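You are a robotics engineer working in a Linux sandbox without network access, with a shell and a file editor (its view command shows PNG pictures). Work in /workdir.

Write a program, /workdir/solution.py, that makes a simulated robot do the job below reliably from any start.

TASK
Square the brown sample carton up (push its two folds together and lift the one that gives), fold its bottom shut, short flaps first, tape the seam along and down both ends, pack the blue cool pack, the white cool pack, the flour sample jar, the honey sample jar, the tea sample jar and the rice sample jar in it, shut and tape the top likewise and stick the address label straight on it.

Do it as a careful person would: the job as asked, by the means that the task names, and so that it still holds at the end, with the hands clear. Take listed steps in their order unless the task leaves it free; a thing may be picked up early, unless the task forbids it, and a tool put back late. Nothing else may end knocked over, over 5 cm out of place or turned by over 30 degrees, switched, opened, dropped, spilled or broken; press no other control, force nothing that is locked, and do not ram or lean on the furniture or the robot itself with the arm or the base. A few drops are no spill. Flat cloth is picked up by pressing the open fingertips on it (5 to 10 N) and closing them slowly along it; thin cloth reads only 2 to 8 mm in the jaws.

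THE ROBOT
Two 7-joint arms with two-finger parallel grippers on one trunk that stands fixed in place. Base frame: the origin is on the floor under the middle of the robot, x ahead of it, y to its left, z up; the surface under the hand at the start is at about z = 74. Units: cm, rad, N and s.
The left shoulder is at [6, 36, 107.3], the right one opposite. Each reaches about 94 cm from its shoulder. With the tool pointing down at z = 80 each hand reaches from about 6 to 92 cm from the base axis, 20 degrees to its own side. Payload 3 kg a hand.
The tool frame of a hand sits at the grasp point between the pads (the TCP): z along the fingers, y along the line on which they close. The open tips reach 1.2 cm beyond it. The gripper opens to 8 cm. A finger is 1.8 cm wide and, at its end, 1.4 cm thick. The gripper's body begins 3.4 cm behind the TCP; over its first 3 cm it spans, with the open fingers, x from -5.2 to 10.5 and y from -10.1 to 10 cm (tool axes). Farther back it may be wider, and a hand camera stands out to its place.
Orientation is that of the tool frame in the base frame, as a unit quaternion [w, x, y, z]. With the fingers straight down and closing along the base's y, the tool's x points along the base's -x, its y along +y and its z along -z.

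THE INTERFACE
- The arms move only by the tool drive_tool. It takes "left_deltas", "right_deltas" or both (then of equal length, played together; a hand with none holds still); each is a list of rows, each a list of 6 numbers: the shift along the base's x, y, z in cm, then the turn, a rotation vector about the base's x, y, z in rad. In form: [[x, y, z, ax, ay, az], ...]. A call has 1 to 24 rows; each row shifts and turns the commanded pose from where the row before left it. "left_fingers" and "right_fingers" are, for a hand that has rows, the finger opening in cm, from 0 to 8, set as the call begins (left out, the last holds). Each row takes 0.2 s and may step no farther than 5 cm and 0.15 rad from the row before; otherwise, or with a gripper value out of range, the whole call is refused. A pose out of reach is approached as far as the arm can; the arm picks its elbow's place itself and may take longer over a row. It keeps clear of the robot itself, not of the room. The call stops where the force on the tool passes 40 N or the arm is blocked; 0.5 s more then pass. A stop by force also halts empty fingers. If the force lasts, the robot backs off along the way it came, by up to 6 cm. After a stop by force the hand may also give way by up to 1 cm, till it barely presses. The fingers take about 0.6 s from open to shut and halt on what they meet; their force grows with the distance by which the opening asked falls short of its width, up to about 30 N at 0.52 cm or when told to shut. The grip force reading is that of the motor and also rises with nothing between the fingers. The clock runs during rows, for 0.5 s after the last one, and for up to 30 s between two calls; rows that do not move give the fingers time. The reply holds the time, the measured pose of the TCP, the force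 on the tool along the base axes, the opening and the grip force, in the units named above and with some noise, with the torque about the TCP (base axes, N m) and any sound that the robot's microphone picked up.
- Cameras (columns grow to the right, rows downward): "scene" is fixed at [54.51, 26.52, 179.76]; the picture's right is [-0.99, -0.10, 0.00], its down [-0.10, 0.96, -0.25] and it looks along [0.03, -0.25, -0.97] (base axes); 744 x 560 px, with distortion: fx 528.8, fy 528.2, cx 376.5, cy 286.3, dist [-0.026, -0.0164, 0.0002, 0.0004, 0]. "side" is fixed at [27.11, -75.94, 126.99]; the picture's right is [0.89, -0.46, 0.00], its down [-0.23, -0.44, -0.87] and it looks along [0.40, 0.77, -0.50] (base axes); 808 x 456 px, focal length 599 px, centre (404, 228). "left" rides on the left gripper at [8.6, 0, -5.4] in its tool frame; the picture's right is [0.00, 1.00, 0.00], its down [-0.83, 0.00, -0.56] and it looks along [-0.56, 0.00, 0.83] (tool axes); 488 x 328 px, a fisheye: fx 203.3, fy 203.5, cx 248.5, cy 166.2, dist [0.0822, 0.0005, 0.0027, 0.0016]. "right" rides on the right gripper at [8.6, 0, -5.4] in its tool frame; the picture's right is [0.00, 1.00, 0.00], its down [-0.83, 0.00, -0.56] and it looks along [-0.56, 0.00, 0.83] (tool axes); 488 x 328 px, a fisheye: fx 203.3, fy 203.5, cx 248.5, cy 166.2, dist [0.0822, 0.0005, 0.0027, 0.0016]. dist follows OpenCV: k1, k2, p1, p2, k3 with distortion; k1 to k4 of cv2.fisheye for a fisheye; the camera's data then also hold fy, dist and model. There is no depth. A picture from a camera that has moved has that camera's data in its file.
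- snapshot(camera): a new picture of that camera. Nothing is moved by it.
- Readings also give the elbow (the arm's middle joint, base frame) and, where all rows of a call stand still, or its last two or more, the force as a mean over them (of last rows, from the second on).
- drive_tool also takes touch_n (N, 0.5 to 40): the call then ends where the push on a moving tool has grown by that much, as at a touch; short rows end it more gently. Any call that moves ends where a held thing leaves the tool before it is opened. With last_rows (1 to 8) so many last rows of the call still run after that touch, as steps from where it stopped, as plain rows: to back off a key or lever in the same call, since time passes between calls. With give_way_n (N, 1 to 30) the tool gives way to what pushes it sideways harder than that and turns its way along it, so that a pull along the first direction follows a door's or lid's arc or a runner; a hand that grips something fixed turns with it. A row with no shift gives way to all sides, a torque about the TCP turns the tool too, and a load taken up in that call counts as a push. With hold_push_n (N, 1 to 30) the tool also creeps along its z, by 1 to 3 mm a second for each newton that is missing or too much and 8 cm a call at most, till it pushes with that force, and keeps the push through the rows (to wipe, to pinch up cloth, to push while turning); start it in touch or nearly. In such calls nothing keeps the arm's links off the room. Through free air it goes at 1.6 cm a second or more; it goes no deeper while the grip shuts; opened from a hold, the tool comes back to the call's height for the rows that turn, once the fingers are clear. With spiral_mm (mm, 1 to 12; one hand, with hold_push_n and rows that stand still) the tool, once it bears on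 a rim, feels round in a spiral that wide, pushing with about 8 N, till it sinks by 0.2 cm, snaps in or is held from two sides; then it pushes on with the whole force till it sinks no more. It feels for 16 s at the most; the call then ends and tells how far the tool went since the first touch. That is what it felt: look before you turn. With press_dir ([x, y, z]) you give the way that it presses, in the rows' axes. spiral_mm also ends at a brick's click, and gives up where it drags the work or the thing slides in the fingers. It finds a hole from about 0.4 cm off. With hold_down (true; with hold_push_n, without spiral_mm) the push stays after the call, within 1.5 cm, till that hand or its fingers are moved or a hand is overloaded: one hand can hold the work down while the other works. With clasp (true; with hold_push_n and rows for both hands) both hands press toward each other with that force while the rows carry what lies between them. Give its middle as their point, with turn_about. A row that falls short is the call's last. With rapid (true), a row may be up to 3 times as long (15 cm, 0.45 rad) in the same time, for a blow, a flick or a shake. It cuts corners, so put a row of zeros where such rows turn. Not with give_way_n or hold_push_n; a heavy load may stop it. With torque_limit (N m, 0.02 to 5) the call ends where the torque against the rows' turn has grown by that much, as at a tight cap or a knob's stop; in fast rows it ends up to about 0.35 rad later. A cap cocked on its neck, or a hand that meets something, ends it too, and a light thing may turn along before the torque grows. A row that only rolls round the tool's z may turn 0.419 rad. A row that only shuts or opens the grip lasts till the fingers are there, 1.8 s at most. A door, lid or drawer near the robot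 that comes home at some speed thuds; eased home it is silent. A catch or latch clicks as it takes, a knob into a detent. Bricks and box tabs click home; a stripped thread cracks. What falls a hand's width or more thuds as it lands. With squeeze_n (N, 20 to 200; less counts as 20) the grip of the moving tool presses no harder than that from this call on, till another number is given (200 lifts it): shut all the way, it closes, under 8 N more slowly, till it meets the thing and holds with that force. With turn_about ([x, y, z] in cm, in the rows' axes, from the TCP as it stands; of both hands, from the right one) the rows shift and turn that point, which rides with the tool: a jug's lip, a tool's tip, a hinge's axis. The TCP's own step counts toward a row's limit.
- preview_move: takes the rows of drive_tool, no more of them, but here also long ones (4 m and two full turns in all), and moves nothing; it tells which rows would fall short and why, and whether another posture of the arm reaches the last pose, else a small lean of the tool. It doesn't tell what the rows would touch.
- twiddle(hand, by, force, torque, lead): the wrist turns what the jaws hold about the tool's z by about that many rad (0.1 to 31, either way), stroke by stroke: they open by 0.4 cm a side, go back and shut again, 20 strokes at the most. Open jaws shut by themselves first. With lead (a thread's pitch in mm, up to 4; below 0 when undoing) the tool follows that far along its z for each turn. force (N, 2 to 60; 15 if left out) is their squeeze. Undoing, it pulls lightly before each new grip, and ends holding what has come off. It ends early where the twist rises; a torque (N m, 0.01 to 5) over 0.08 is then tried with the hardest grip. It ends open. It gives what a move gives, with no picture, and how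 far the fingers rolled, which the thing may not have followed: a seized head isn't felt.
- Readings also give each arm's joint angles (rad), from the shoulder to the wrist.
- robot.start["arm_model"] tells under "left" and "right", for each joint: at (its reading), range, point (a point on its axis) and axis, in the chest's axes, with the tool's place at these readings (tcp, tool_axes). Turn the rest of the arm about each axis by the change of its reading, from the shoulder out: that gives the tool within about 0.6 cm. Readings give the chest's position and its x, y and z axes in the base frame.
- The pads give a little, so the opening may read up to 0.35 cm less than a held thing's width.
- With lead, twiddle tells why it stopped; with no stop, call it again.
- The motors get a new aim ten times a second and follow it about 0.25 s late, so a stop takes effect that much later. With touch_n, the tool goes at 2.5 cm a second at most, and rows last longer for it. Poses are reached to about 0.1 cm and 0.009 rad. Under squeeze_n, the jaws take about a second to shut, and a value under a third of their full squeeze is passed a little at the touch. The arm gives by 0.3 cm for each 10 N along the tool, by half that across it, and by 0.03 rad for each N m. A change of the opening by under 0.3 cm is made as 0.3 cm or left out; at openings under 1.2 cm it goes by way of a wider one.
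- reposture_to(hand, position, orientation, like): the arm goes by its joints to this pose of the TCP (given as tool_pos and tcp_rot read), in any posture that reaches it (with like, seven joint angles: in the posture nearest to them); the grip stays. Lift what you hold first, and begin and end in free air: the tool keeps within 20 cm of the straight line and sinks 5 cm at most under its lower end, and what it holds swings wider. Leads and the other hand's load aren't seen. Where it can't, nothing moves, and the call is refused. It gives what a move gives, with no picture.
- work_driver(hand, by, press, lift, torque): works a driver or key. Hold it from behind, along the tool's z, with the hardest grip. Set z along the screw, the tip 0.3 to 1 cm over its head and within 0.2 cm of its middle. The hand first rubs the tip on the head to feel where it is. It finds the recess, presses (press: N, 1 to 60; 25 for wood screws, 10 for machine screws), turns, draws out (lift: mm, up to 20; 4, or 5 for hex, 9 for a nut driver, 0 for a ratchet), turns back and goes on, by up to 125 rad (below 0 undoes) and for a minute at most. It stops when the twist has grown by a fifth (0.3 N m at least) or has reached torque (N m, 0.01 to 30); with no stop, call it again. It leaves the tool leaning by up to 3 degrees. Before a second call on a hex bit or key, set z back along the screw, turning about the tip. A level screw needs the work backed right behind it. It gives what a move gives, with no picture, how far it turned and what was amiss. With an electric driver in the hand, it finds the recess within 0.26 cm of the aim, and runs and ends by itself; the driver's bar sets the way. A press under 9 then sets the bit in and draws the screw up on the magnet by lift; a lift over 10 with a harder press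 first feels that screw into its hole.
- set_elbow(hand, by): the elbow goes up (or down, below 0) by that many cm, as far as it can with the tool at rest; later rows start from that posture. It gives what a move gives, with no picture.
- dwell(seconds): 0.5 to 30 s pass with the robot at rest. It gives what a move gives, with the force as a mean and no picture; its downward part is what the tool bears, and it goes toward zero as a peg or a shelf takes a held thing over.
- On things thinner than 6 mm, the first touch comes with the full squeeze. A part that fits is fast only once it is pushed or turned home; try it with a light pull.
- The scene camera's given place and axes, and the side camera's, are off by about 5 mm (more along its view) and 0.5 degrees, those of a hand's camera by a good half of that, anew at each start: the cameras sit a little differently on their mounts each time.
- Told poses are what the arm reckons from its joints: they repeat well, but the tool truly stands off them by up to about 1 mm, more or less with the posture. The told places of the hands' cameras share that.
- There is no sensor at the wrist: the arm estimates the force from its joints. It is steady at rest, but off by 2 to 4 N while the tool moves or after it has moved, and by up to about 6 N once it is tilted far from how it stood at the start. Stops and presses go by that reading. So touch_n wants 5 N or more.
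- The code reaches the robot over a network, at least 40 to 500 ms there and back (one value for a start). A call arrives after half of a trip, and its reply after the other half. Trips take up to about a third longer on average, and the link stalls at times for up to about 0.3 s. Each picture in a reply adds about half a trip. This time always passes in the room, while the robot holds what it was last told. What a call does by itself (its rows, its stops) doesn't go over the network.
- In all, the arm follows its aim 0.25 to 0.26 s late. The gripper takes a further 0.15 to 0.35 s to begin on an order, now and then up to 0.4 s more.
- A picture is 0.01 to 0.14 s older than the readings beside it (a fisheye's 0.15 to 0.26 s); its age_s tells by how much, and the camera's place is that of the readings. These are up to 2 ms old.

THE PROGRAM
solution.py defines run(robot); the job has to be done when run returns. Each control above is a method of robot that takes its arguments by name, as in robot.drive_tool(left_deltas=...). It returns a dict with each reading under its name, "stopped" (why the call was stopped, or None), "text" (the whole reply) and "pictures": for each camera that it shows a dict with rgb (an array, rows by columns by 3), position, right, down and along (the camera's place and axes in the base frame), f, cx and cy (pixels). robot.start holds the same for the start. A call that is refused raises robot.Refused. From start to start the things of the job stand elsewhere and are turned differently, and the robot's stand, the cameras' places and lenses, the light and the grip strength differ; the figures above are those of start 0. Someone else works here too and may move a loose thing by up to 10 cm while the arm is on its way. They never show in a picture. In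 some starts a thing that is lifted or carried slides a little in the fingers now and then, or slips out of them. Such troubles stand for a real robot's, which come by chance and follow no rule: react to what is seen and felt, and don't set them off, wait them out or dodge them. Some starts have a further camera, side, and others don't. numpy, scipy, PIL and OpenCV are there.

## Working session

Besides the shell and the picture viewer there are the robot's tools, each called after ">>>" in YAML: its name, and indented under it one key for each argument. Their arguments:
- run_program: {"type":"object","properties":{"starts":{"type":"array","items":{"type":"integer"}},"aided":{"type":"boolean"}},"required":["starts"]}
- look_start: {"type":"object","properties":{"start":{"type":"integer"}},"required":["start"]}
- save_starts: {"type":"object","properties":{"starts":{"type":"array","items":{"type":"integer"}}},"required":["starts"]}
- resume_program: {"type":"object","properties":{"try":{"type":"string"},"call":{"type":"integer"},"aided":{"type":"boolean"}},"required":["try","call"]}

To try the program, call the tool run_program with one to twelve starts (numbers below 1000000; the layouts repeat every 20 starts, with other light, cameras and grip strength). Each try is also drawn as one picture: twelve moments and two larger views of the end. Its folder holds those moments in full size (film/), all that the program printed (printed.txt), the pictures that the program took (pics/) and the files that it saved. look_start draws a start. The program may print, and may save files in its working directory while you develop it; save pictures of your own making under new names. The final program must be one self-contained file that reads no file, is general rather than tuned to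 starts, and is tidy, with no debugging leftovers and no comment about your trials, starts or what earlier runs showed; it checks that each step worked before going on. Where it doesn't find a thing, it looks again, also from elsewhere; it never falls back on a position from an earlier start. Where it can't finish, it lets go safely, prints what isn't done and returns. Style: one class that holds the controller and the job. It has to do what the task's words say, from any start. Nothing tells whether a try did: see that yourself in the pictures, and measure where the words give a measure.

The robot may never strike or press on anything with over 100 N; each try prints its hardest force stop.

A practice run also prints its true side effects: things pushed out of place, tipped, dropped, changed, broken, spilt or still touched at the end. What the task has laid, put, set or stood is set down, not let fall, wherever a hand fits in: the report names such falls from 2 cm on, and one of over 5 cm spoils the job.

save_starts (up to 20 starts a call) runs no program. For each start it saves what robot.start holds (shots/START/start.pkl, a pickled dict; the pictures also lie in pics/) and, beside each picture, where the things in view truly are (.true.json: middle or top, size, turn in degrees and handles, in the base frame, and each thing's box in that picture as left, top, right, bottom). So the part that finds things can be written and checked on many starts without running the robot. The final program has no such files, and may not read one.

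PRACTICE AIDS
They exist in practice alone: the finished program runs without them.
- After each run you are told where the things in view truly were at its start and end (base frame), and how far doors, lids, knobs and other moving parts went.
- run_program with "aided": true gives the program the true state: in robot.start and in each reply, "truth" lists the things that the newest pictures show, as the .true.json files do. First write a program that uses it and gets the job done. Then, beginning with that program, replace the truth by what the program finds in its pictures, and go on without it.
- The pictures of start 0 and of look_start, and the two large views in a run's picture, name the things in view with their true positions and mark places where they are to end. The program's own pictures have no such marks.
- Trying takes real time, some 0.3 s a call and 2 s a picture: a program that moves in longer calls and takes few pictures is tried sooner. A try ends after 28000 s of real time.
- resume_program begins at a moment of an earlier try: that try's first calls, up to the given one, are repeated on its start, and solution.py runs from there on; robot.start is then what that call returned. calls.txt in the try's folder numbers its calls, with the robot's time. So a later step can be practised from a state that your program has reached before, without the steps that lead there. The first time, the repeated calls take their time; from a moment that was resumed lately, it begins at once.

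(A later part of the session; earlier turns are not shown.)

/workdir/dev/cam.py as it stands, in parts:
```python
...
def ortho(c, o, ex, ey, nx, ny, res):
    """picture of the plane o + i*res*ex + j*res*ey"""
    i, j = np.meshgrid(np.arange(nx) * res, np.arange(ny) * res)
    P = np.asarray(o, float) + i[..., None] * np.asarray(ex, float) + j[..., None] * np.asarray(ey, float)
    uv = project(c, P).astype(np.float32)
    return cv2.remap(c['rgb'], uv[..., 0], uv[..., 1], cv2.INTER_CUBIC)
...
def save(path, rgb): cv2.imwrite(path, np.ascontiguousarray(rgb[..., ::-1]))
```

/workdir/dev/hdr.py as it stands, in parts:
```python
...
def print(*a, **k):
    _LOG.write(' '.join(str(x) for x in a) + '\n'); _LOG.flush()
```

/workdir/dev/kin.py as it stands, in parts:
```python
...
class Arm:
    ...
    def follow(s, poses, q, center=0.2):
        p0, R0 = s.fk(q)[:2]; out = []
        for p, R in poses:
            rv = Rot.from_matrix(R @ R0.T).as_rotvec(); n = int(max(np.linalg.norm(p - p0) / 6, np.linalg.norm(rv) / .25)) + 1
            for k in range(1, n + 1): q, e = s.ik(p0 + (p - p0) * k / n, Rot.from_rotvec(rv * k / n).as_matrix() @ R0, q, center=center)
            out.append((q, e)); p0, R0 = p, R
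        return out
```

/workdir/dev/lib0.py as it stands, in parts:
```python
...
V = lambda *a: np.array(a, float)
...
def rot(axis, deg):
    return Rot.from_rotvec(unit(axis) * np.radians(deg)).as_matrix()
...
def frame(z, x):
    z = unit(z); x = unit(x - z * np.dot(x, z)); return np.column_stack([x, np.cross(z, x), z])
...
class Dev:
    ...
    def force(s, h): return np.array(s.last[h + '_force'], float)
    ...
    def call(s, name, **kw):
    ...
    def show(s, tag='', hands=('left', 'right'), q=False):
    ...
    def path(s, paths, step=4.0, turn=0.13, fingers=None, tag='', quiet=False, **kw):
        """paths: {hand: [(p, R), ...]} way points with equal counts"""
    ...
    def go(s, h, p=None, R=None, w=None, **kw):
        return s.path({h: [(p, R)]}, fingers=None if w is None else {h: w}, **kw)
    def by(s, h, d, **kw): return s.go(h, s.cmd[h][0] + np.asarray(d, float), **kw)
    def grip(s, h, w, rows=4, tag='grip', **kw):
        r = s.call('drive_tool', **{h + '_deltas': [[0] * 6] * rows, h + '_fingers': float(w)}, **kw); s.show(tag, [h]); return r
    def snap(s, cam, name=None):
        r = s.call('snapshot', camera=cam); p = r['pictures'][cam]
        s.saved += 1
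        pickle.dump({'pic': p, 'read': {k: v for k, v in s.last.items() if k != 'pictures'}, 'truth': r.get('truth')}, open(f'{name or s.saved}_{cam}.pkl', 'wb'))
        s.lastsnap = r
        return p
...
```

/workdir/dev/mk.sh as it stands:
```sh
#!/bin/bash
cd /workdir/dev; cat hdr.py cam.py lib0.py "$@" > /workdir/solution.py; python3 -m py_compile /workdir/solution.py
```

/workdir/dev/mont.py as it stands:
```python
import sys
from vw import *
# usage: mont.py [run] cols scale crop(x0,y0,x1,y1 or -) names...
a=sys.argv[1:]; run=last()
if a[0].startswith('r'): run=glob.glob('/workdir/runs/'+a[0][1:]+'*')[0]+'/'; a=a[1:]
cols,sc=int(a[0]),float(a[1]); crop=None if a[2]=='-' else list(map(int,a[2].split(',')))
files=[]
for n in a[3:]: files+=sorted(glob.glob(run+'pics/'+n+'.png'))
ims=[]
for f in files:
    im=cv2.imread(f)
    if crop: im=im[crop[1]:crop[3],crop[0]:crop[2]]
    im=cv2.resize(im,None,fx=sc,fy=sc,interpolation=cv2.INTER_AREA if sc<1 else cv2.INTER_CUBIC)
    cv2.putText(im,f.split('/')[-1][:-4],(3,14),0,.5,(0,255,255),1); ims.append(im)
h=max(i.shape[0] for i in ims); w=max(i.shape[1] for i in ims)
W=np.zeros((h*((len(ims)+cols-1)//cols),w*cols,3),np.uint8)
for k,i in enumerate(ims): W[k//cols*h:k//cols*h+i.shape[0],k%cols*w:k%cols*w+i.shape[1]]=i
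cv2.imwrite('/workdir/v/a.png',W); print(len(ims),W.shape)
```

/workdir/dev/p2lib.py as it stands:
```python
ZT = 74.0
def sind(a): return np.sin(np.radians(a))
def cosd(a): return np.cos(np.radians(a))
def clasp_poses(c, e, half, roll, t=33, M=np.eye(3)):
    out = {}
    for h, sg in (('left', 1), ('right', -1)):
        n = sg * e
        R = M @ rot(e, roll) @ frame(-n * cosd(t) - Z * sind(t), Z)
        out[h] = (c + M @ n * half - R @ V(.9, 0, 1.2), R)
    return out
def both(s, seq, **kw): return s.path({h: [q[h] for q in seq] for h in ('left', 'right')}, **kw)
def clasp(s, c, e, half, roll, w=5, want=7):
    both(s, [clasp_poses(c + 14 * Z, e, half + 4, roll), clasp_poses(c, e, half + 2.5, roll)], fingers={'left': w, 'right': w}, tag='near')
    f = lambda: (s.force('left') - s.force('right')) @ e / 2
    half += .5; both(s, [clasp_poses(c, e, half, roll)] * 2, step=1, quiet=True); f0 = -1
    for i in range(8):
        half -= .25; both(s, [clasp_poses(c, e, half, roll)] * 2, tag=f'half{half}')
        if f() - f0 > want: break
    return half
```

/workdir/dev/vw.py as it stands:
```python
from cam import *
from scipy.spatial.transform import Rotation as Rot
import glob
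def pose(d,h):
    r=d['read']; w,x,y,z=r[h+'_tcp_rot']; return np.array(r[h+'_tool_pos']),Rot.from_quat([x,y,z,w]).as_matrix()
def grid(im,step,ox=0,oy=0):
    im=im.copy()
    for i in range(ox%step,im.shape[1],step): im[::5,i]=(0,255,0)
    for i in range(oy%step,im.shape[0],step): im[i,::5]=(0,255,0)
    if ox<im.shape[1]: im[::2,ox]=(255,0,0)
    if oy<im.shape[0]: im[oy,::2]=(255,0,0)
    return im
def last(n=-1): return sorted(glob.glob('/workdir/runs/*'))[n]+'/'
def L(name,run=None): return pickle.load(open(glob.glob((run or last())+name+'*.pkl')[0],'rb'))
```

View /workdir/v/a.png

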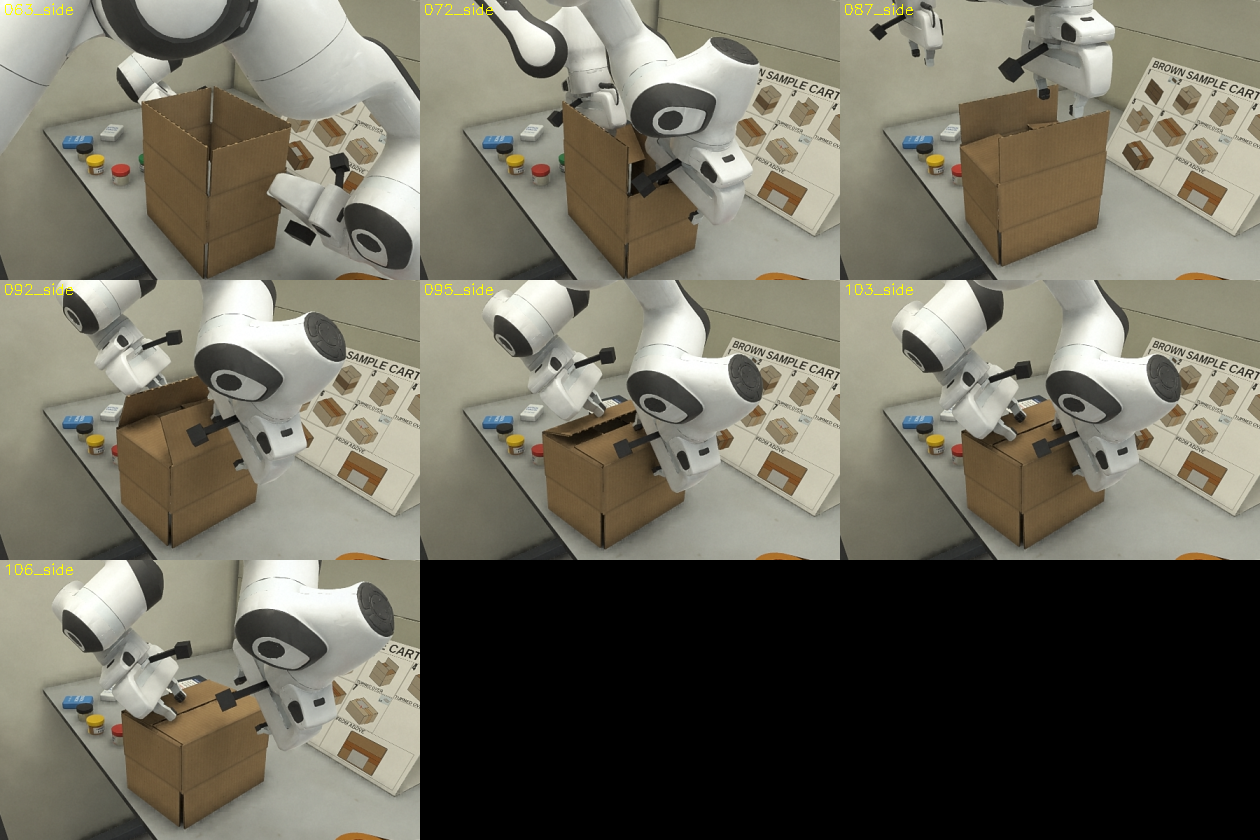

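```bash
cd /workdir/dev; cat >> p3lib.py <<'E'
class Gun:
    def __init__(g, h, yaw, beta=30, along=3.0):
        u = rot(Z, yaw) @ X; v = np.cross(Z, u)
        g.R = rot(v, -beta) @ frame(-Z, -u); g.p = h + along * u
        G = np.column_stack([u, v, Z]); g.Rg = G.T @ g.R; g.pg = G.T @ (g.p - h)
    def pose(g, roller, al, sd):
        uu = -cosd(al) * sd - sind(al) * Z; vv = -sind(al) * sd + cosd(al) * Z
        M = np.column_stack([uu, vv, np.cross(uu, vv)])
        return roller + M @ (g.pg - V(23.26, -3.08, 0)), M @ g.Rg
def gun9():
    u = rot(Z, 10) @ X; v = np.cross(Z, u)
    return Gun(V(60.9, -52.1, 76.9) - 9.28 * u - 1.81 * v, 10)
def extra(s, r=None):
    r = r or s.last
    for t in r['truth']:
        if 'tape' in t['name']: print('    ', {k: v for k, v in t.items() if k != 'box'})
E
cat > p5.py <<'E'
def run(robot):
    s = Dev(robot); s.keys = ('fb', 'kb'); g = gun9()
    s.by('left', -.25 * Z)
    s.path({'right': [(V(55, -45, 102), None), (g.p + 14 * Z, g.R)]}, fingers={'right': 6}, quiet=True)
    s.go('right', g.p, step=2, quiet=True); s.grip('right', 0, rows=6)
    s.by('right', V(0, 0, 4), step=1, quiet=True); s.by('right', V(0, 0, 20), step=2)
    e = rot(Z, 10) @ X; sd = -e; c = V(55.35, -14.6, 92.9); far = c + 12.4 * e
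    G = lambda p, al: g.pose(p, al, sd)
    s.path({'right': [G(V(70, -35, 100), 60), G(far + 4 * e + 5 * Z, 85), G(far + 3 * e - 6 * Z, 85)]}, step=2, turn=.1, tag='at wall'); s.show(q=True)
    s.snap('scene'); s.snap('left')
    for d in (1.8, 1.5, 1.2, 1.0, .8):
        s.path({'right': [G(far + d * e - 6 * Z, 85)] * 2}, step=.3, tag=f'd{d}')
        if s.force('right') @ e > 4: break
    s.call('dwell', seconds=1); s.snap('scene'); extra(s, s.lastsnap)
    for z in (-4, -2, 0): s.path({'right': [G(far + d * e + z * Z, 85)] * 2}, step=.5, tag=f'z{z}')
    s.snap('side')
    s.path({'right': [G(far + d * (cosd(a) * e + sind(a) * Z), 85) for a in (20, 45, 70, 90)]}, step=.3, tag='edge')
    for k in (2, 5, 8): s.path({'right': [G(far + d * Z + k * sd, 85 - 2 * k)] * 2}, step=.5, tag=f'k{k}')
    s.snap('scene'); extra(s, s.lastsnap); s.snap('left'); s.snap('side'); extra(s, s.lastsnap)
E
./mk.sh p2lib.py p3lib.py p5.py
```

```text
(no output)
```

>>> resume_program:
  try: "025_start9"
  call: 86
  aided: true

```text
start 9: the program ran to its end; ended at 205 s after 28 calls; force stops 1, the hardest at 67 N; side effects: out carton front bottom is still touched; out gun is still touched; picture: runs/026_start9/film.png
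truly, at the start (base frame, cm): brown sample carton middle [59.0, -8.5, 74.2], turned -90.0 degrees; blue cool pack middle [45.9, 35.7, 75.2], turned -120.0 degrees; brown sample carton inside top [54.5, -8.5, 82.8], turned -90.0 degrees; white cool pack middle [57.3, 36.7, 75.2], turned -44.0 degrees; flour sample jar middle [48.5, 10.0, 76.0], turned -102.0 degrees; honey sample jar middle [44.9, 18.2, 76.0], turned 13.0 degrees; tea sample jar middle [57.0, 10.0, 76.0], turned -75.0 degrees; rice sample jar middle [44.9, 26.5, 76.0], turned 106.0 degrees; address label middle [72.0, 16.5, 81.5], turned -90.0 degrees; brown sample carton left bottom flap middle [50.0, -5.0, 74.9], turned to 0.0 degrees (shut 90.0, open 0.0); brown sample carton front bottom flap middle [49.6, -8.5, 74.2], turned to 0.0 degrees (shut 90.0, open 0.0); brown sample carton left wall middle [59.0, -5.0, 74.9], turned to 2.0 degrees (shut 90.0, open 0.0); brown sample carton back bottom flap middle [49.6, -25.5, 75.2], turned to 0.0 degrees (shut 90.0, open 0.0); brown sample carton left top flap middle [68.0, -5.0, 74.9], turned to 0.0 degrees (shut 90.0, open 0.0); brown sample carton back wall middle [59.0, -25.5, 75.2], turned to 178.0 degrees (shut 90.0, open 0.0); brown sample carton front top flap middle [68.4, -8.5, 74.2], turned to 0.0 degrees (shut 90.0, open 0.0)
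truly, at the end (base frame, cm): brown sample carton middle [57.1, -23.2, 87.6], turned 10.0 degrees; blue cool pack middle [45.9, 35.7, 75.2], turned -120.0 degrees; brown sample carton inside top [55.6, -14.6, 92.1], turned 10.0 degrees; white cool pack middle [57.3, 36.7, 75.2], turned -44.0 degrees; flour sample jar middle [48.5, 10.0, 76.0], turned -102.0 degrees; honey sample jar middle [44.9, 18.2, 76.0], turned 13.0 degrees; tea sample jar middle [57.1, 12.0, 76.0], turned -76.0 degrees; rice sample jar middle [44.9, 26.5, 76.0], turned 106.0 degrees; address label middle [72.0, 16.5, 81.5], turned -90.0 degrees; brown sample carton left bottom flap middle [47.5, -15.8, 92.3], turned to 90.1 degrees (shut 90.0, open 0.0); brown sample carton back bottom flap middle [54.3, -10.4, 92.7], turned to 90.2 degrees (shut 90.0, open 0.0); brown sample carton front bottom flap middle [56.4, -18.9, 92.7], turned to 90.3 degrees (shut 90.0, open 0.0); red tape gun middle [59.3, -14.1, 109.0], turned 10.0 degrees; brown sample carton left wall middle [43.3, -16.7, 87.6], turned to 92.0 degrees (shut 90.0, open 0.0); brown sample carton back wall middle [53.6, -6.1, 87.6], turned to 88.0 degrees (shut 90.0, open 0.0); brown sample carton right bottom flap middle [63.1, -13.5, 92.3], turned to 90.0 degrees (shut 90.0, open 0.0)
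truly, parts that move: brown sample carton left bottom flap turns from 90 (shut) to 0 (open) degrees: 0 at the start, 0 to 136.4 on the way, 90.1 at the end; brown sample carton front bottom flap turns from 90 (shut) to 0 (open) degrees: 0 at the start, -0.1 to 90.3 on the way, 90.3 at the end; brown sample carton left wall turns from 90 (shut) to 0 (open) degrees: 2 at the start, 2 to 92.1 on the way, 92 at the end; brown sample carton back bottom flap turns from 90 (shut) to 0 (open) degrees: 0 at the start, 0 to 90.2 on the way, 90.2 at the end; brown sample carton left top flap turns from 90 (shut) to 0 (open) degrees: 0 at the start, 0 to 0 on the way, -0 at the end; brown sample carton back wall turns from 90 (shut) to 0 (open) degrees: 178 at the start, 87.9 to 178 on the way, 88 at the end; brown sample carton front top flap turns from 90 (shut) to 0 (open) degrees: 0 at the start, -2.1 to 1.6 on the way, -2 at the end; brown sample carton right wall turns from 90 (shut) to 0 (open) degrees: 91.1 at the start, 87.7 to 92.1 on the way, 92.1 at the end
```

```bash
cd /workdir/dev; ./lg 220; ls ../runs/026*/pics | grep png | tr '\n' ' '
```

```text
/workdir/runs/026_start9/
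[1] 161s  L[50.49,-13.88,94.58] F[0,-1,14] w6.01 C[57.1,-23.1,87.6]y10t90 fb=90 kb=88
[4] 168s grip R[55.0,-54.96,76.8] F[-1,-1,1] w2.18 C[57.1,-23.2,87.6]y10t90 fb=90 kb=89
[6] 173s  R[55.05,-54.89,100.85] F[-2,0,-4] w2.18 C[57.1,-23.2,87.6]y10t90 fb=90 kb=89
[8] 183s at wall R[71.75,-11.74,107.41] F[0,-2,-5] w2.18 C[57.1,-23.2,87.6]y10t90 fb=90 kb=89
[8] 183s  L[50.49,-13.91,94.58] F[-1,-1,14] w6.01 q[1.2,0.5,-0.2,1.8,2.4,-0.1,0.9] R[71.75,-11.74,107.41] F[0,-2,-5] w2.18 q[0.0,0.5,0.1,1.6,1.0,1.3,1.1] C[57.1,-23.2,87.6]y10t90 fb=90 kb=89
[11] 184s d1.8 R[70.56,-11.95,107.45] F[1,-2,-6] w2.18 C[57.1,-23.2,87.6]y10t90 fb=90 kb=89
[12] 185s d1.5 R[70.22,-11.96,107.45] F[1,-1,-6] w2.18 C[57.1,-23.2,87.6]y10t90 fb=90 kb=89
[13] 186s d1.2 R[69.98,-12.06,107.42] F[2,-1,-5] w2.18 C[57.1,-23.2,87.6]y10t90 fb=90 kb=89
[14] 187s d1.0 R[69.83,-12.1,107.46] F[3,-1,-6] w2.18 C[57.1,-23.2,87.6]y10t90 fb=90 kb=89
[15] 188s d0.8 R[69.64,-12.14,107.48] F[4,0,-5] w2.18 C[57.1,-23.2,87.6]y10t90 fb=90 kb=89
     {'name': 'red tape gun', 'centre': [72.0, -11.7, 101.3], 'size': [30.7, 12.5, 5.8], 'yaw': 18.0, 'tilt': 91, 'foot_top_z': [85.3, 117.3], 'handles': [[69.3, -12.4, 110.4]]}
[18] 192s z-4 R[69.61,-12.13,109.39] F[3,0,-6] w2.18 C[57.1,-23.2,87.6]y10t90 fb=90 kb=89
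[19] 193s z-2 R[69.6,-12.08,111.43] F[3,-1,-5] w2.18 C[57.1,-23.2,87.6]y10t90 fb=90 kb=89
[20] 195s z0 R[69.6,-12.13,113.48] F[4,-1,-5] w2.18 C[57.1,-23.2,87.6]y10t90 fb=90 kb=89
[22] 196s edge R[68.9,-12.28,114.42] F[4,0,-2] w2.18 C[57.1,-23.2,87.6]y10t90 fb=90 kb=89
     | heard: rip
[23] 199s k2 R[65.48,-12.96,114.83] F[3,0,5] w2.28 C[57.1,-23.2,87.6]y10t90 fb=90 kb=89
[24] 202s k5 R[60.39,-13.84,114.65] F[2,-1,6] w2.18 C[57.1,-23.2,87.6]y10t90 fb=90 kb=90
     | heard: rip,rip
[25] 204s k8 R[55.31,-14.65,114.24] F[1,0,6] w2.18 C[57.1,-23.2,87.6]y10t90 fb=90 kb=90
     | heard: rip
     {'name': 'red tape gun', 'centre': [59.3, -14.1, 109.0], 'size': [30.7, 12.5, 5.8], 'yaw': 10.0, 'tilt': 90, 'foot_top_z': [92.5, 125.6], 'handles': [[54.2, -15.0, 117.0]]}
     {'name': 'red tape gun', 'centre': [59.3, -14.1, 109.0], 'size': [30.7, 12.5, 5.8], 'yaw': 10.0, 'tilt': 90, 'foot_top_z': [92.5, 125.6], 'handles': [[54.2, -15.0, 117.0]]}
108_side.png 120_scene.png 121_left.png 128_scene.png 132_side.png 138_scene.png 139_left.png 140_side.png 
```

```bash
cd /workdir/dev; python3 - <<'E'
import cv2,numpy as np
d='/workdir/runs/026_start9/pics/'
a=cv2.imread(d+'138_scene.png'); b=cv2.imread(d+'139_left.png'); c=cv2.imread(d+'140_side.png'); e=cv2.imread(d+'121_left.png')
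W=np.zeros((1050,1500,3),np.uint8); W[:560,:744]=a; W[:456,750:1500]=c[:,30:780]; W[558:1050,:732]=cv2.resize(b,(732,492)); W[558:1050,750:1482]=cv2.resize(e,(732,492))
cv2.imwrite('/workdir/v/a.png',W)
E
```

```text
(no output)
```

View /workdir/v/a.png

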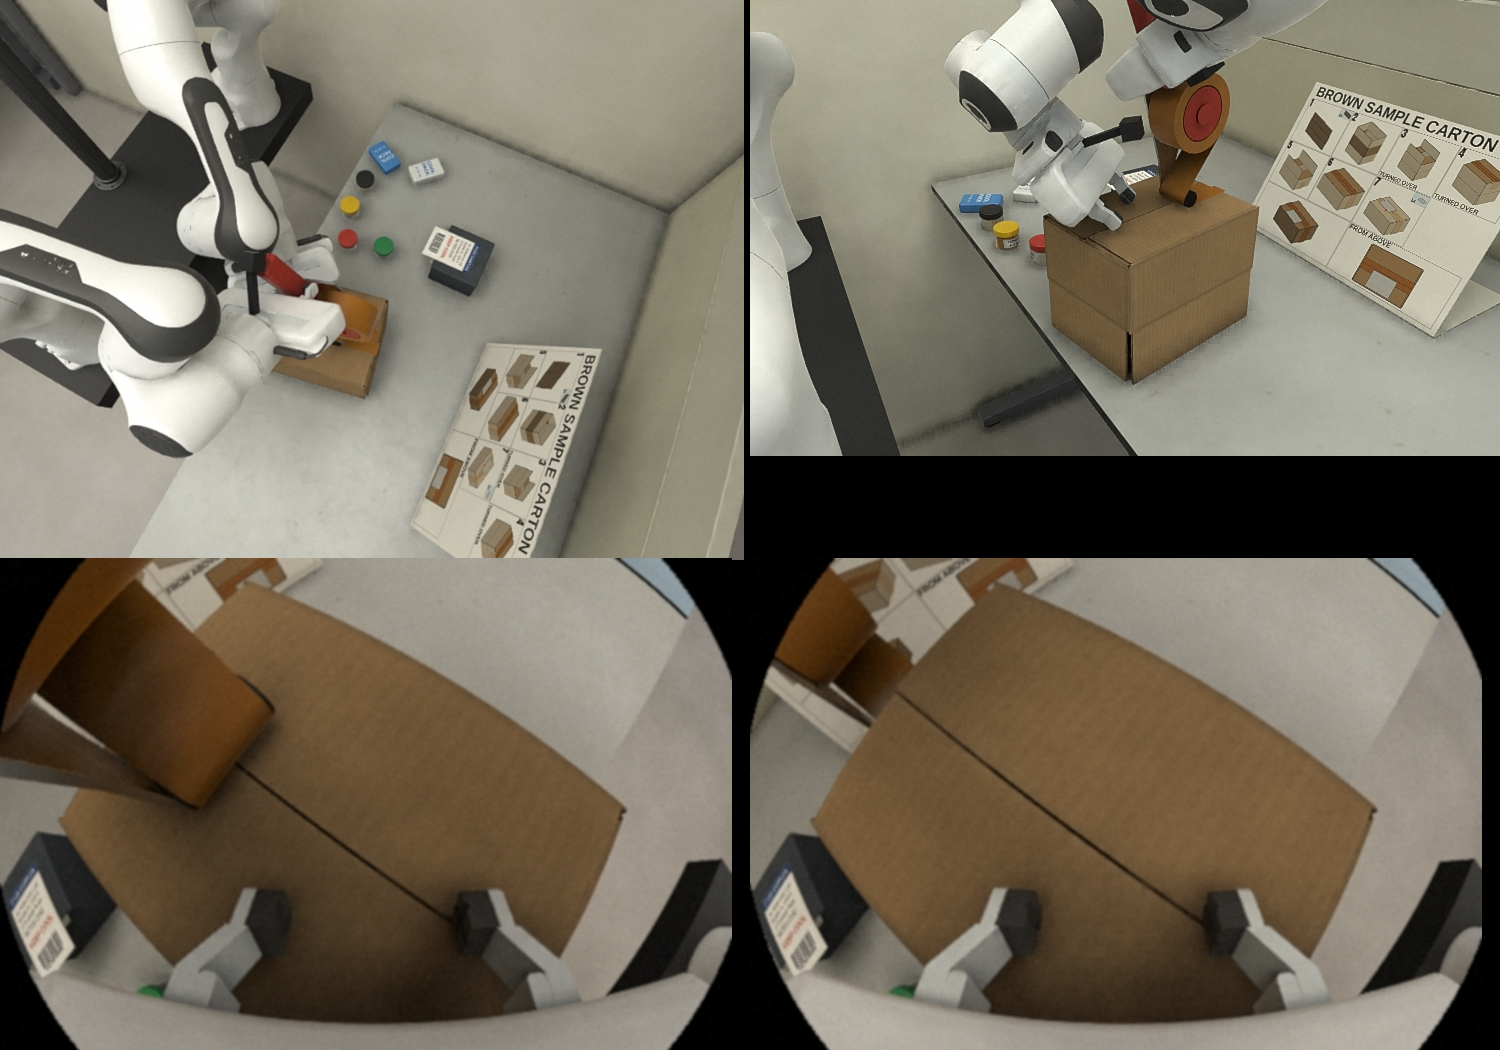

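```bash
cd /workdir/dev; python3 - <<'E'
import cv2,numpy as np
d='/workdir/runs/026_start9/pics/'
f=lambda n,x0,y0,x1,y1,s: cv2.resize(cv2.imread(d+n)[y0:y1,x0:x1],None,fx=s,fy=s,interpolation=cv2.INTER_CUBIC)
W=np.zeros((1000,1500,3),np.uint8)
W[:500,:750]=f('140_side.png',410,140,560,240,5); W[:500,750:]=f('132_side.png',440,130,590,230,5)
W[500:,:750]=f('138_scene.png',290,280,440,380,5); W[500:,750:]=f('128_scene.png',310,280,460,380,5)
cv2.imwrite('/workdir/v/a.png',W)
E
```

```text
(no output)
```

View /workdir/v/a.png

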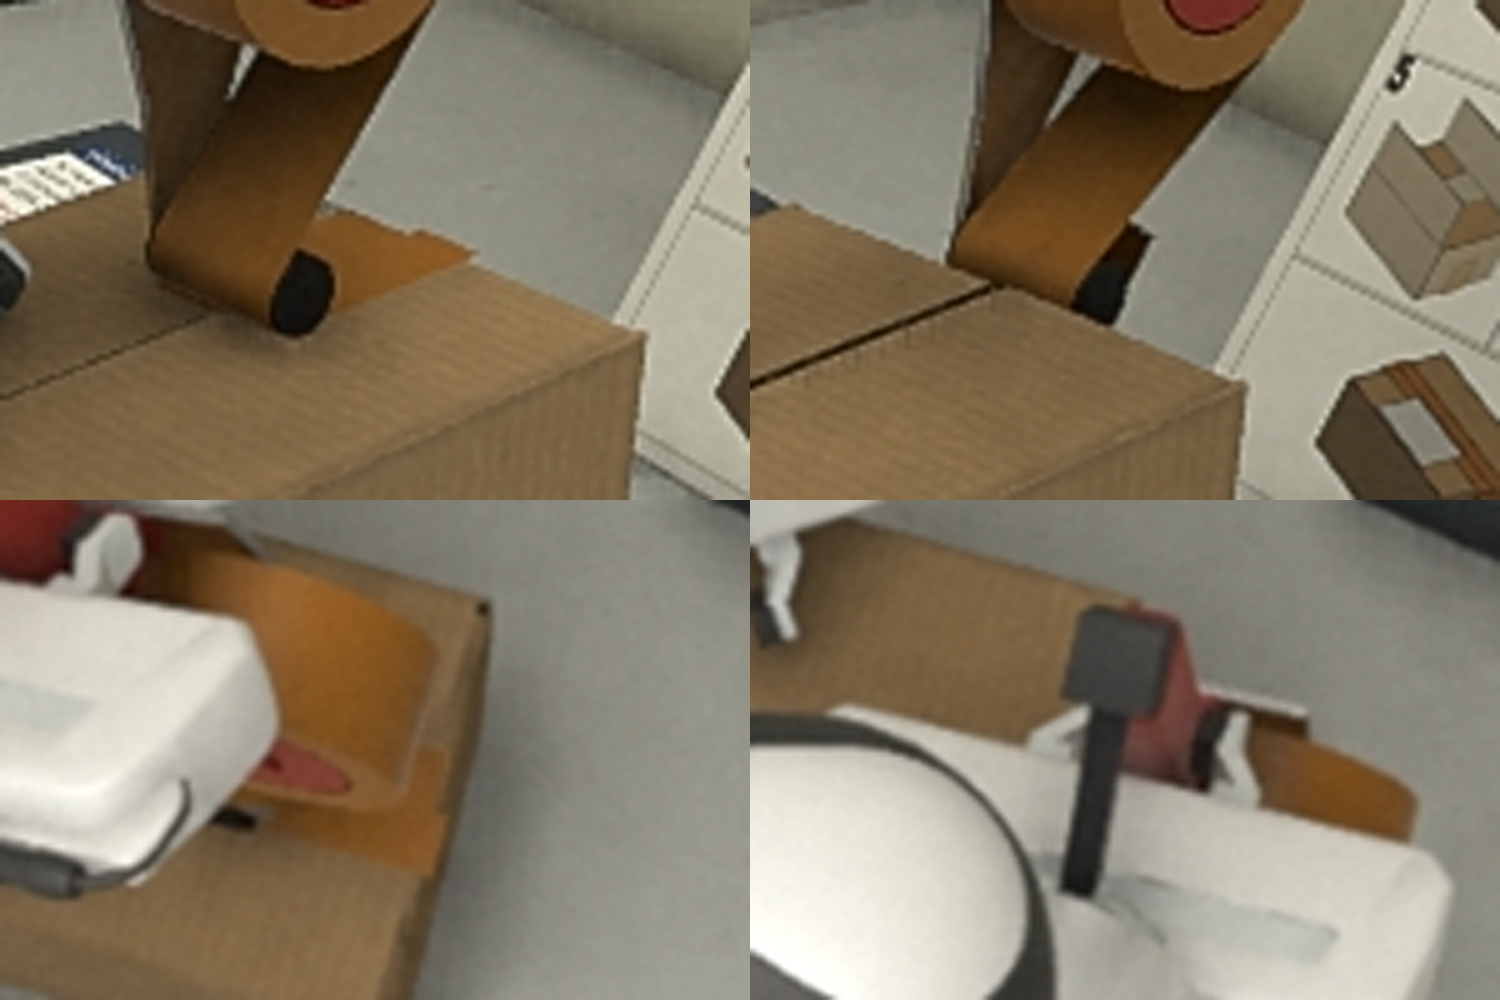

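```bash
cd /workdir/dev
tail -2 ../runs/026_start9/calls.txt; cat > t.py <<'E'
import pickle,numpy as np
exec(open('lib0.py').read()); exec(open('p2lib.py').read()); exec(open('p3lib.py').read())
from kin import Arm
st=pickle.load(open('/workdir/shots/9/start.pkl','rb')); A=Arm(st['arm_model']['right'])
g=gun9(); e=rot(Z,10)@X; sd=-e; c=V(55.35,-14.6,92.9); near=c-12.4*e
q=np.array([0.0,0.5,0.1,1.6,1.0,1.3,1.1])
seq=[(c+1.2*Z,69),(near+1.2*Z,60),(near+1.2*Z,45),(near+1.2*sd,40),(near+1.2*sd-6*Z,40),(near+1.2*sd-6*Z,30),(near+1.2*sd-6*Z,60)]
for (p,al),(qq,er) in zip(seq,A.follow([g.pose(p,al,sd) for p,al in seq],q)): print(al,g.pose(p,al,sd)[0],qq,round(er,4))
E
python3 t.py
```

```text
113 204.7 s snapshot
114 204.8 s snapshot
69 [ 51.03 -15.36 114.12] [-0.01 -0.27  0.12  2.38  1.23  1.24  0.7 ] 0.0
60 [ 35.79 -18.05 113.19] [-0.29 -0.89  0.28  2.86  1.36  1.48  0.57] 0.0001
45 [ 31.17 -18.86 110.6 ] [-0.44 -1.25  0.38  3.03  1.54  1.66  0.36] 0.1537
40 [ 28.62 -19.31 108.28] [-0.13 -1.72  0.1   3.03  1.37  1.46  0.58] 0.7173
40 [ 28.62 -19.31 102.28] [ 0.39 -1.72  0.2   3.03  1.34  1.02  0.62] 0.9618
30 [ 26.19 -19.74  99.7 ] [-0.02 -1.72  0.07  3.03  1.38  1.35  0.52] 0.9762
60 [ 34.61 -18.26 105.99] [-0.62 -0.95  0.62  2.97  1.55  1.69  0.37] 0.0003
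```

```bash
cd /workdir/dev; cat > p6.py <<'E'
def run(robot):
    s = Dev(robot); s.keys = ('fb', 'kb'); g = gun9()
    e = rot(Z, 10) @ X; sd = -e; c = V(55.35, -14.6, 92.9); far = c + 12.4 * e; near = c - 12.4 * e; l = np.cross(Z, e)
    G = lambda p, al: g.pose(p, al, sd); d = .8
    s.cmd['right'] = G(far + d * Z + 8 * sd, 69)
    s.by('left', 2 * Z, step=.5)
    RL = frame(-l * sind(50) - Z * cosd(50), Z)
    tip = lambda p: p - RL @ V(-.9, 0, 1.2)
    s.path({'left': [(s.cmd['left'][0] + 12 * l + 2 * Z, None), (tip(c + 9 * l + 3 * Z), RL), (tip(c + 6.5 * l + .5 * Z), RL)]}, fingers={'left': 8})
    for i in range(6):
        s.by('left', -.25 * Z)
        if s.force('left')[2] > 13: break
    s.snap('left')
    for k in (14, 20, 24.8): s.path({'right': [G(far + d * Z + k * sd, 62)] * 2}, step=1, tag=f'k{k}')
    s.snap('left')
    s.path({'right': [G(near + d * (cosd(a) * Z + sind(a) * sd), 60) for a in (20, 45, 70, 90)]}, step=.3, tag='edge')
    for z in (1, 2, 4, 6): s.path({'right': [G(near + d * sd - z * Z, 60)] * 2}, step=.5, tag=f'z{z}')
    s.snap('side')
    for al in (66, 72): s.path({'right': [G(near + (d + (al - 60) * .04) * sd - 6 * Z, al)] * 2}, turn=.05, tag=f'al{al}')
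    s.snap('side')
    for k in (1, 2, 4): s.path({'right': [G(near + (d + .5 + k) * sd - 6 * Z + k * Z, 72)] * 2}, step=.5, tag=f'off{k}')
    s.snap('side')
E
./mk.sh p2lib.py p3lib.py p6.py
```

```text
(no output)
```

>>> resume_program:
  try: "026_start9"
  call: 114
  aided: true

```text
start 9: the program ran to its end; ended at 231 s after 21 calls; force stops 1, the hardest at 46 N; side effects: out carton back bottom is still touched; out gun is still touched; picture: runs/027_start9/film.png
truly, at the start (base frame, cm): brown sample carton middle [59.0, -8.5, 74.2], turned -90.0 degrees; blue cool pack middle [45.9, 35.7, 75.2], turned -120.0 degrees; brown sample carton inside top [54.5, -8.5, 82.8], turned -90.0 degrees; white cool pack middle [57.3, 36.7, 75.2], turned -44.0 degrees; flour sample jar middle [48.5, 10.0, 76.0], turned -102.0 degrees; honey sample jar middle [44.9, 18.2, 76.0], turned 13.0 degrees; tea sample jar middle [57.0, 10.0, 76.0], turned -75.0 degrees; rice sample jar middle [44.9, 26.5, 76.0], turned 106.0 degrees; address label middle [72.0, 16.5, 81.5], turned -90.0 degrees; brown sample carton left bottom flap middle [50.0, -5.0, 74.9], turned to 0.0 degrees (shut 90.0, open 0.0); brown sample carton front bottom flap middle [49.6, -8.5, 74.2], turned to 0.0 degrees (shut 90.0, open 0.0); brown sample carton left wall middle [59.0, -5.0, 74.9], turned to 2.0 degrees (shut 90.0, open 0.0); brown sample carton back bottom flap middle [49.6, -25.5, 75.2], turned to 0.0 degrees (shut 90.0, open 0.0); brown sample carton left top flap middle [68.0, -5.0, 74.9], turned to 0.0 degrees (shut 90.0, open 0.0); brown sample carton back wall middle [59.0, -25.5, 75.2], turned to 178.0 degrees (shut 90.0, open 0.0); brown sample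 carton front top flap middle [68.4, -8.5, 74.2], turned to 0.0 degrees (shut 90.0, open 0.0)
truly, at the end (base frame, cm): brown sample carton middle [60.5, -22.5, 87.6], turned 11.0 degrees; blue cool pack middle [45.9, 35.7, 75.2], turned -120.0 degrees; brown sample carton inside top [58.8, -14.0, 92.1], turned 11.0 degrees; white cool pack middle [57.3, 36.7, 75.2], turned -44.0 degrees; honey sample jar middle [44.9, 18.2, 76.0], turned 13.0 degrees; tea sample jar middle [57.1, 12.0, 76.0], turned -76.0 degrees; rice sample jar middle [44.9, 26.5, 76.0], turned 106.0 degrees; address label middle [72.0, 16.5, 81.5], turned -90.0 degrees; brown sample carton back bottom flap middle [57.4, -9.8, 92.7], turned to 90.2 degrees (shut 90.0, open 0.0); brown sample carton back wall middle [56.6, -5.6, 87.6], turned to 88.0 degrees (shut 90.0, open 0.0); red tape gun middle [37.9, -17.8, 106.0], turned 14.0 degrees; brown sample carton left bottom flap middle [50.8, -15.4, 92.3], turned to 90.0 degrees (shut 90.0, open 0.0); brown sample carton front bottom flap middle [59.7, -18.3, 92.7], turned to 90.2 degrees (shut 90.0, open 0.0); brown sample carton right bottom flap middle [66.3, -12.7, 92.3], turned to 90.0 degrees (shut 90.0, open 0.0); brown sample carton left wall middle [46.6, -16.4, 87.6], turned to 92.0 degrees (shut 90.0, open 0.0); brown sample carton right wall middle [70.5, -11.7, 87.6], turned to 92.0 degrees (shut 90.0, open 0.0)
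truly, parts that move: brown sample carton left bottom flap turns from 90 (shut) to 0 (open) degrees: 0 at the start, 0 to 90.1 on the way, 90 at the end; brown sample carton front bottom flap turns from 90 (shut) to 0 (open) degrees: 0 at the start, 0 to 90.3 on the way, 90.2 at the end; brown sample carton left wall turns from 90 (shut) to 0 (open) degrees: 2 at the start, 2 to 92.1 on the way, 92 at the end; brown sample carton back bottom flap turns from 90 (shut) to 0 (open) degrees: 0 at the start, 0 to 90.3 on the way, 90.2 at the end; brown sample carton left top flap turns from 90 (shut) to 0 (open) degrees: 0 at the start, 0 to 0 on the way, -0 at the end; brown sample carton back wall turns from 90 (shut) to 0 (open) degrees: 178 at the start, 87.9 to 178 on the way, 88 at the end; brown sample carton front top flap turns from 90 (shut) to 0 (open) degrees: 0 at the start, 0 to 0 on the way, 0 at the end; brown sample carton right bottom flap turns from 90 (shut) to 0 (open) degrees: 90 at the start, 90 to 90.4 on the way, 90 at the end
```

```bash
cd /workdir/dev; ./lg 220; python3 mont.py 2 2 250,100,600,330 '*side*'
```

```text
/workdir/runs/027_start9/
[1] 207s  L[50.51,-13.73,95.87] F[0,-2,1] w6.01 C[57.1,-23.2,87.6]y10t90 fb=90 kb=90
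[2] 210s  L[54.2,-7.67,94.48] F[-2,-2,11] w7.99 C[57.1,-23.3,87.6]y10t90 fb=90 kb=90
[3] 210s  L[54.18,-7.72,94.45] F[-1,-1,14] w7.99 C[57.1,-23.3,87.6]y10t90 fb=90 kb=90
[5] 213s k14 R[47.07,-16.08,113.52] F[1,-1,4] w2.18 C[57.1,-23.3,87.6]y10t90 fb=90 kb=90
     | heard: rip,rip
[6] 215s k20 R[41.11,-17.15,113.5] F[0,0,5] w2.18 C[57.1,-23.3,87.6]y10t90 fb=90 kb=90
     | heard: rip
[7] 217s k24.8 R[36.42,-17.96,113.48] F[1,-2,6] w2.18 C[57.1,-23.3,87.6]y10t90 fb=90 kb=90
     | heard: rip
[9] 219s edge R[34.85,-18.27,112.12] F[-1,-1,-4] w2.18 C[57.1,-23.3,87.6]y10t90 fb=90 kb=90
[10] 220s z1 R[34.9,-18.21,111.12] F[-2,-1,-4] w2.18 C[57.1,-23.3,87.6]y10t90 fb=90 kb=90
[11] 221s z2 R[34.91,-18.23,110.14] F[-2,-1,-3] w2.18 C[57.1,-23.3,87.6]y10t90 fb=90 kb=90
     | heard: snap
[12] 223s z4 R[34.75,-18.46,109.41] F[-15,-4,33] w2.21 C[57.7,-22.7,87.6]y10t90 fb=90 kb=90
     | heard: rip,snap
[13] 224s z6 R[34.79,-18.41,107.37] F[-16,-4,32] w2.41 C[59.7,-22.1,87.6]y11t90 fb=90 kb=90
     | heard: rip,snap,rip,snap
[15] 226s al66 R[36.5,-18.04,108.06] F[-15,-4,30] w2.48 C[60.3,-21.8,87.6]y11t90 fb=90 kb=90
[16] 227s al72 R[37.42,-17.88,108.36] F[0,-1,-5] w2.21 C[60.5,-22.5,87.6]y11t90 fb=90 kb=90
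     | stopped in row 3 (right hand): the force on the tool passed its limit at 46 N (the readings are from after the stop); the commanded pose is now the me
[18] 228s off1 R[37.45,-17.85,108.13] F[0,-2,-5] w2.18 C[60.5,-22.5,87.6]y11t90 fb=90 kb=90
[19] 229s off2 R[36.53,-18.01,109.18] F[0,-2,-4] w2.18 C[60.5,-22.5,87.6]y11t90 fb=90 kb=90
[20] 231s off4 R[34.55,-18.37,111.12] F[0,-2,-4] w2.18 C[60.5,-22.5,87.6]y11t90 fb=90 kb=90
4 (920, 1400, 3)
```

View /workdir/v/a.png

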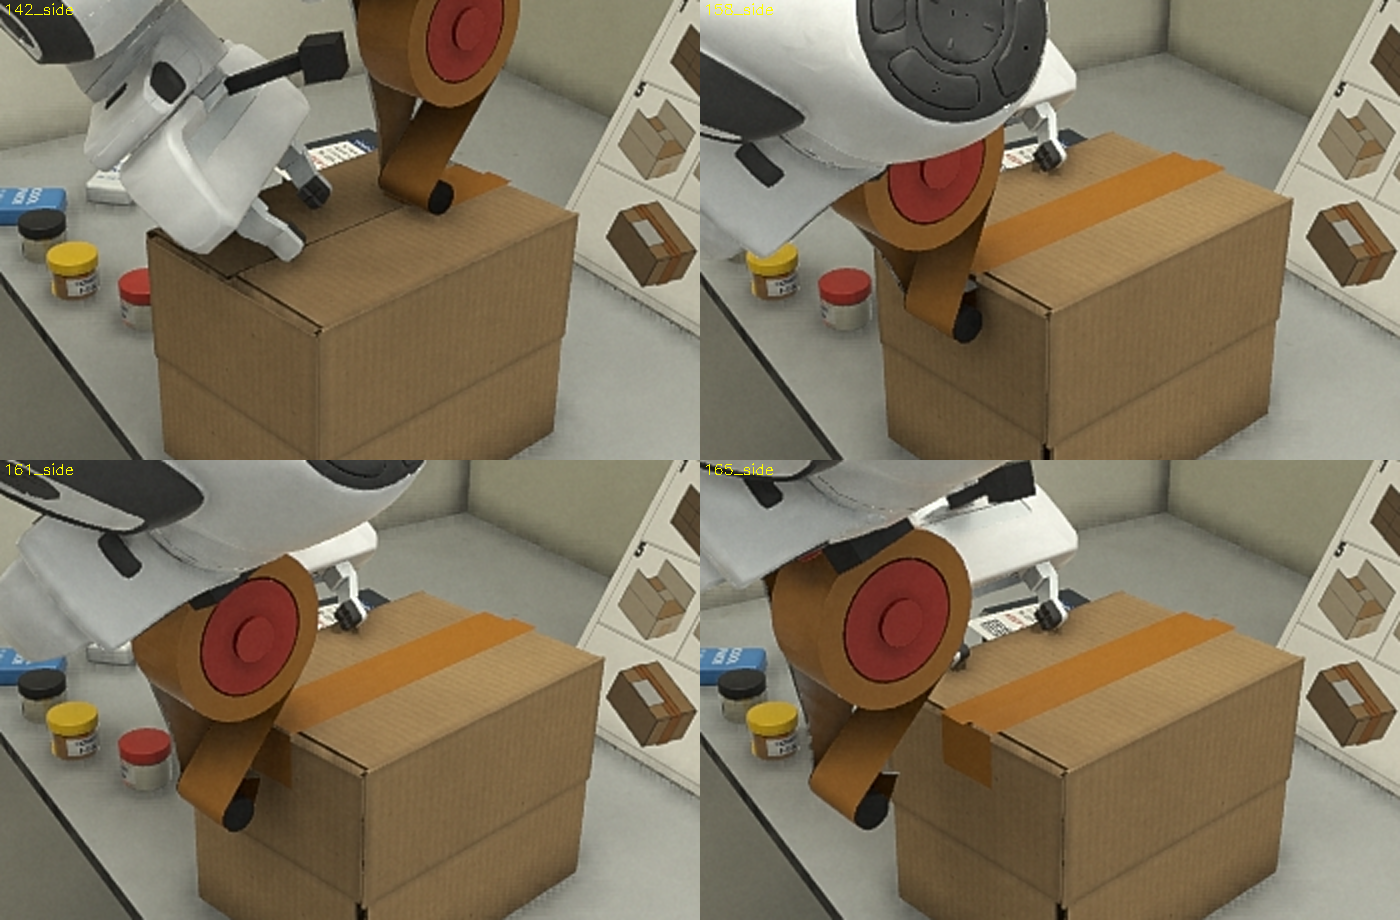

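```bash
cd /workdir/dev
cat > lay.py <<'E'
import pickle,sys,numpy as np,cv2
from cam import *
ims=[]
for i in range(int(sys.argv[1]),int(sys.argv[2])):
    st=pickle.load(open(f'/workdir/shots/{i}/start.pkl','rb')); c=st['pictures']['scene']
    res=.3; im=ortho(c,(105,60,74),(0,-1,0),(-1,0,0),int(145/res),int(95/res),res).copy()
    for x in range(20,101,20): cv2.line(im,(0,int((105-x)/res)),(im.shape[1],int((105-x)/res)),(0,255,255),1); cv2.putText(im,str(x),(0,int((105-x)/res)-2),0,.4,(0,0,255),1)
    for y in range(-80,61,20): cv2.line(im,(int((60-y)/res),0),(int((60-y)/res),im.shape[0]),(0,255,255) if y else (255,0,0),1)
    cv2.putText(im,str(i),(25,20),0,.7,(255,0,0),2); ims.append(im)
while len(ims)%4: ims.append(0*ims[0])
save('/workdir/v/a.png',np.vstack([np.hstack(ims[k:k+4]) for k in range(0,len(ims),4)]))
E
python3 lay.py 0 20
```

```text
(no output)
```

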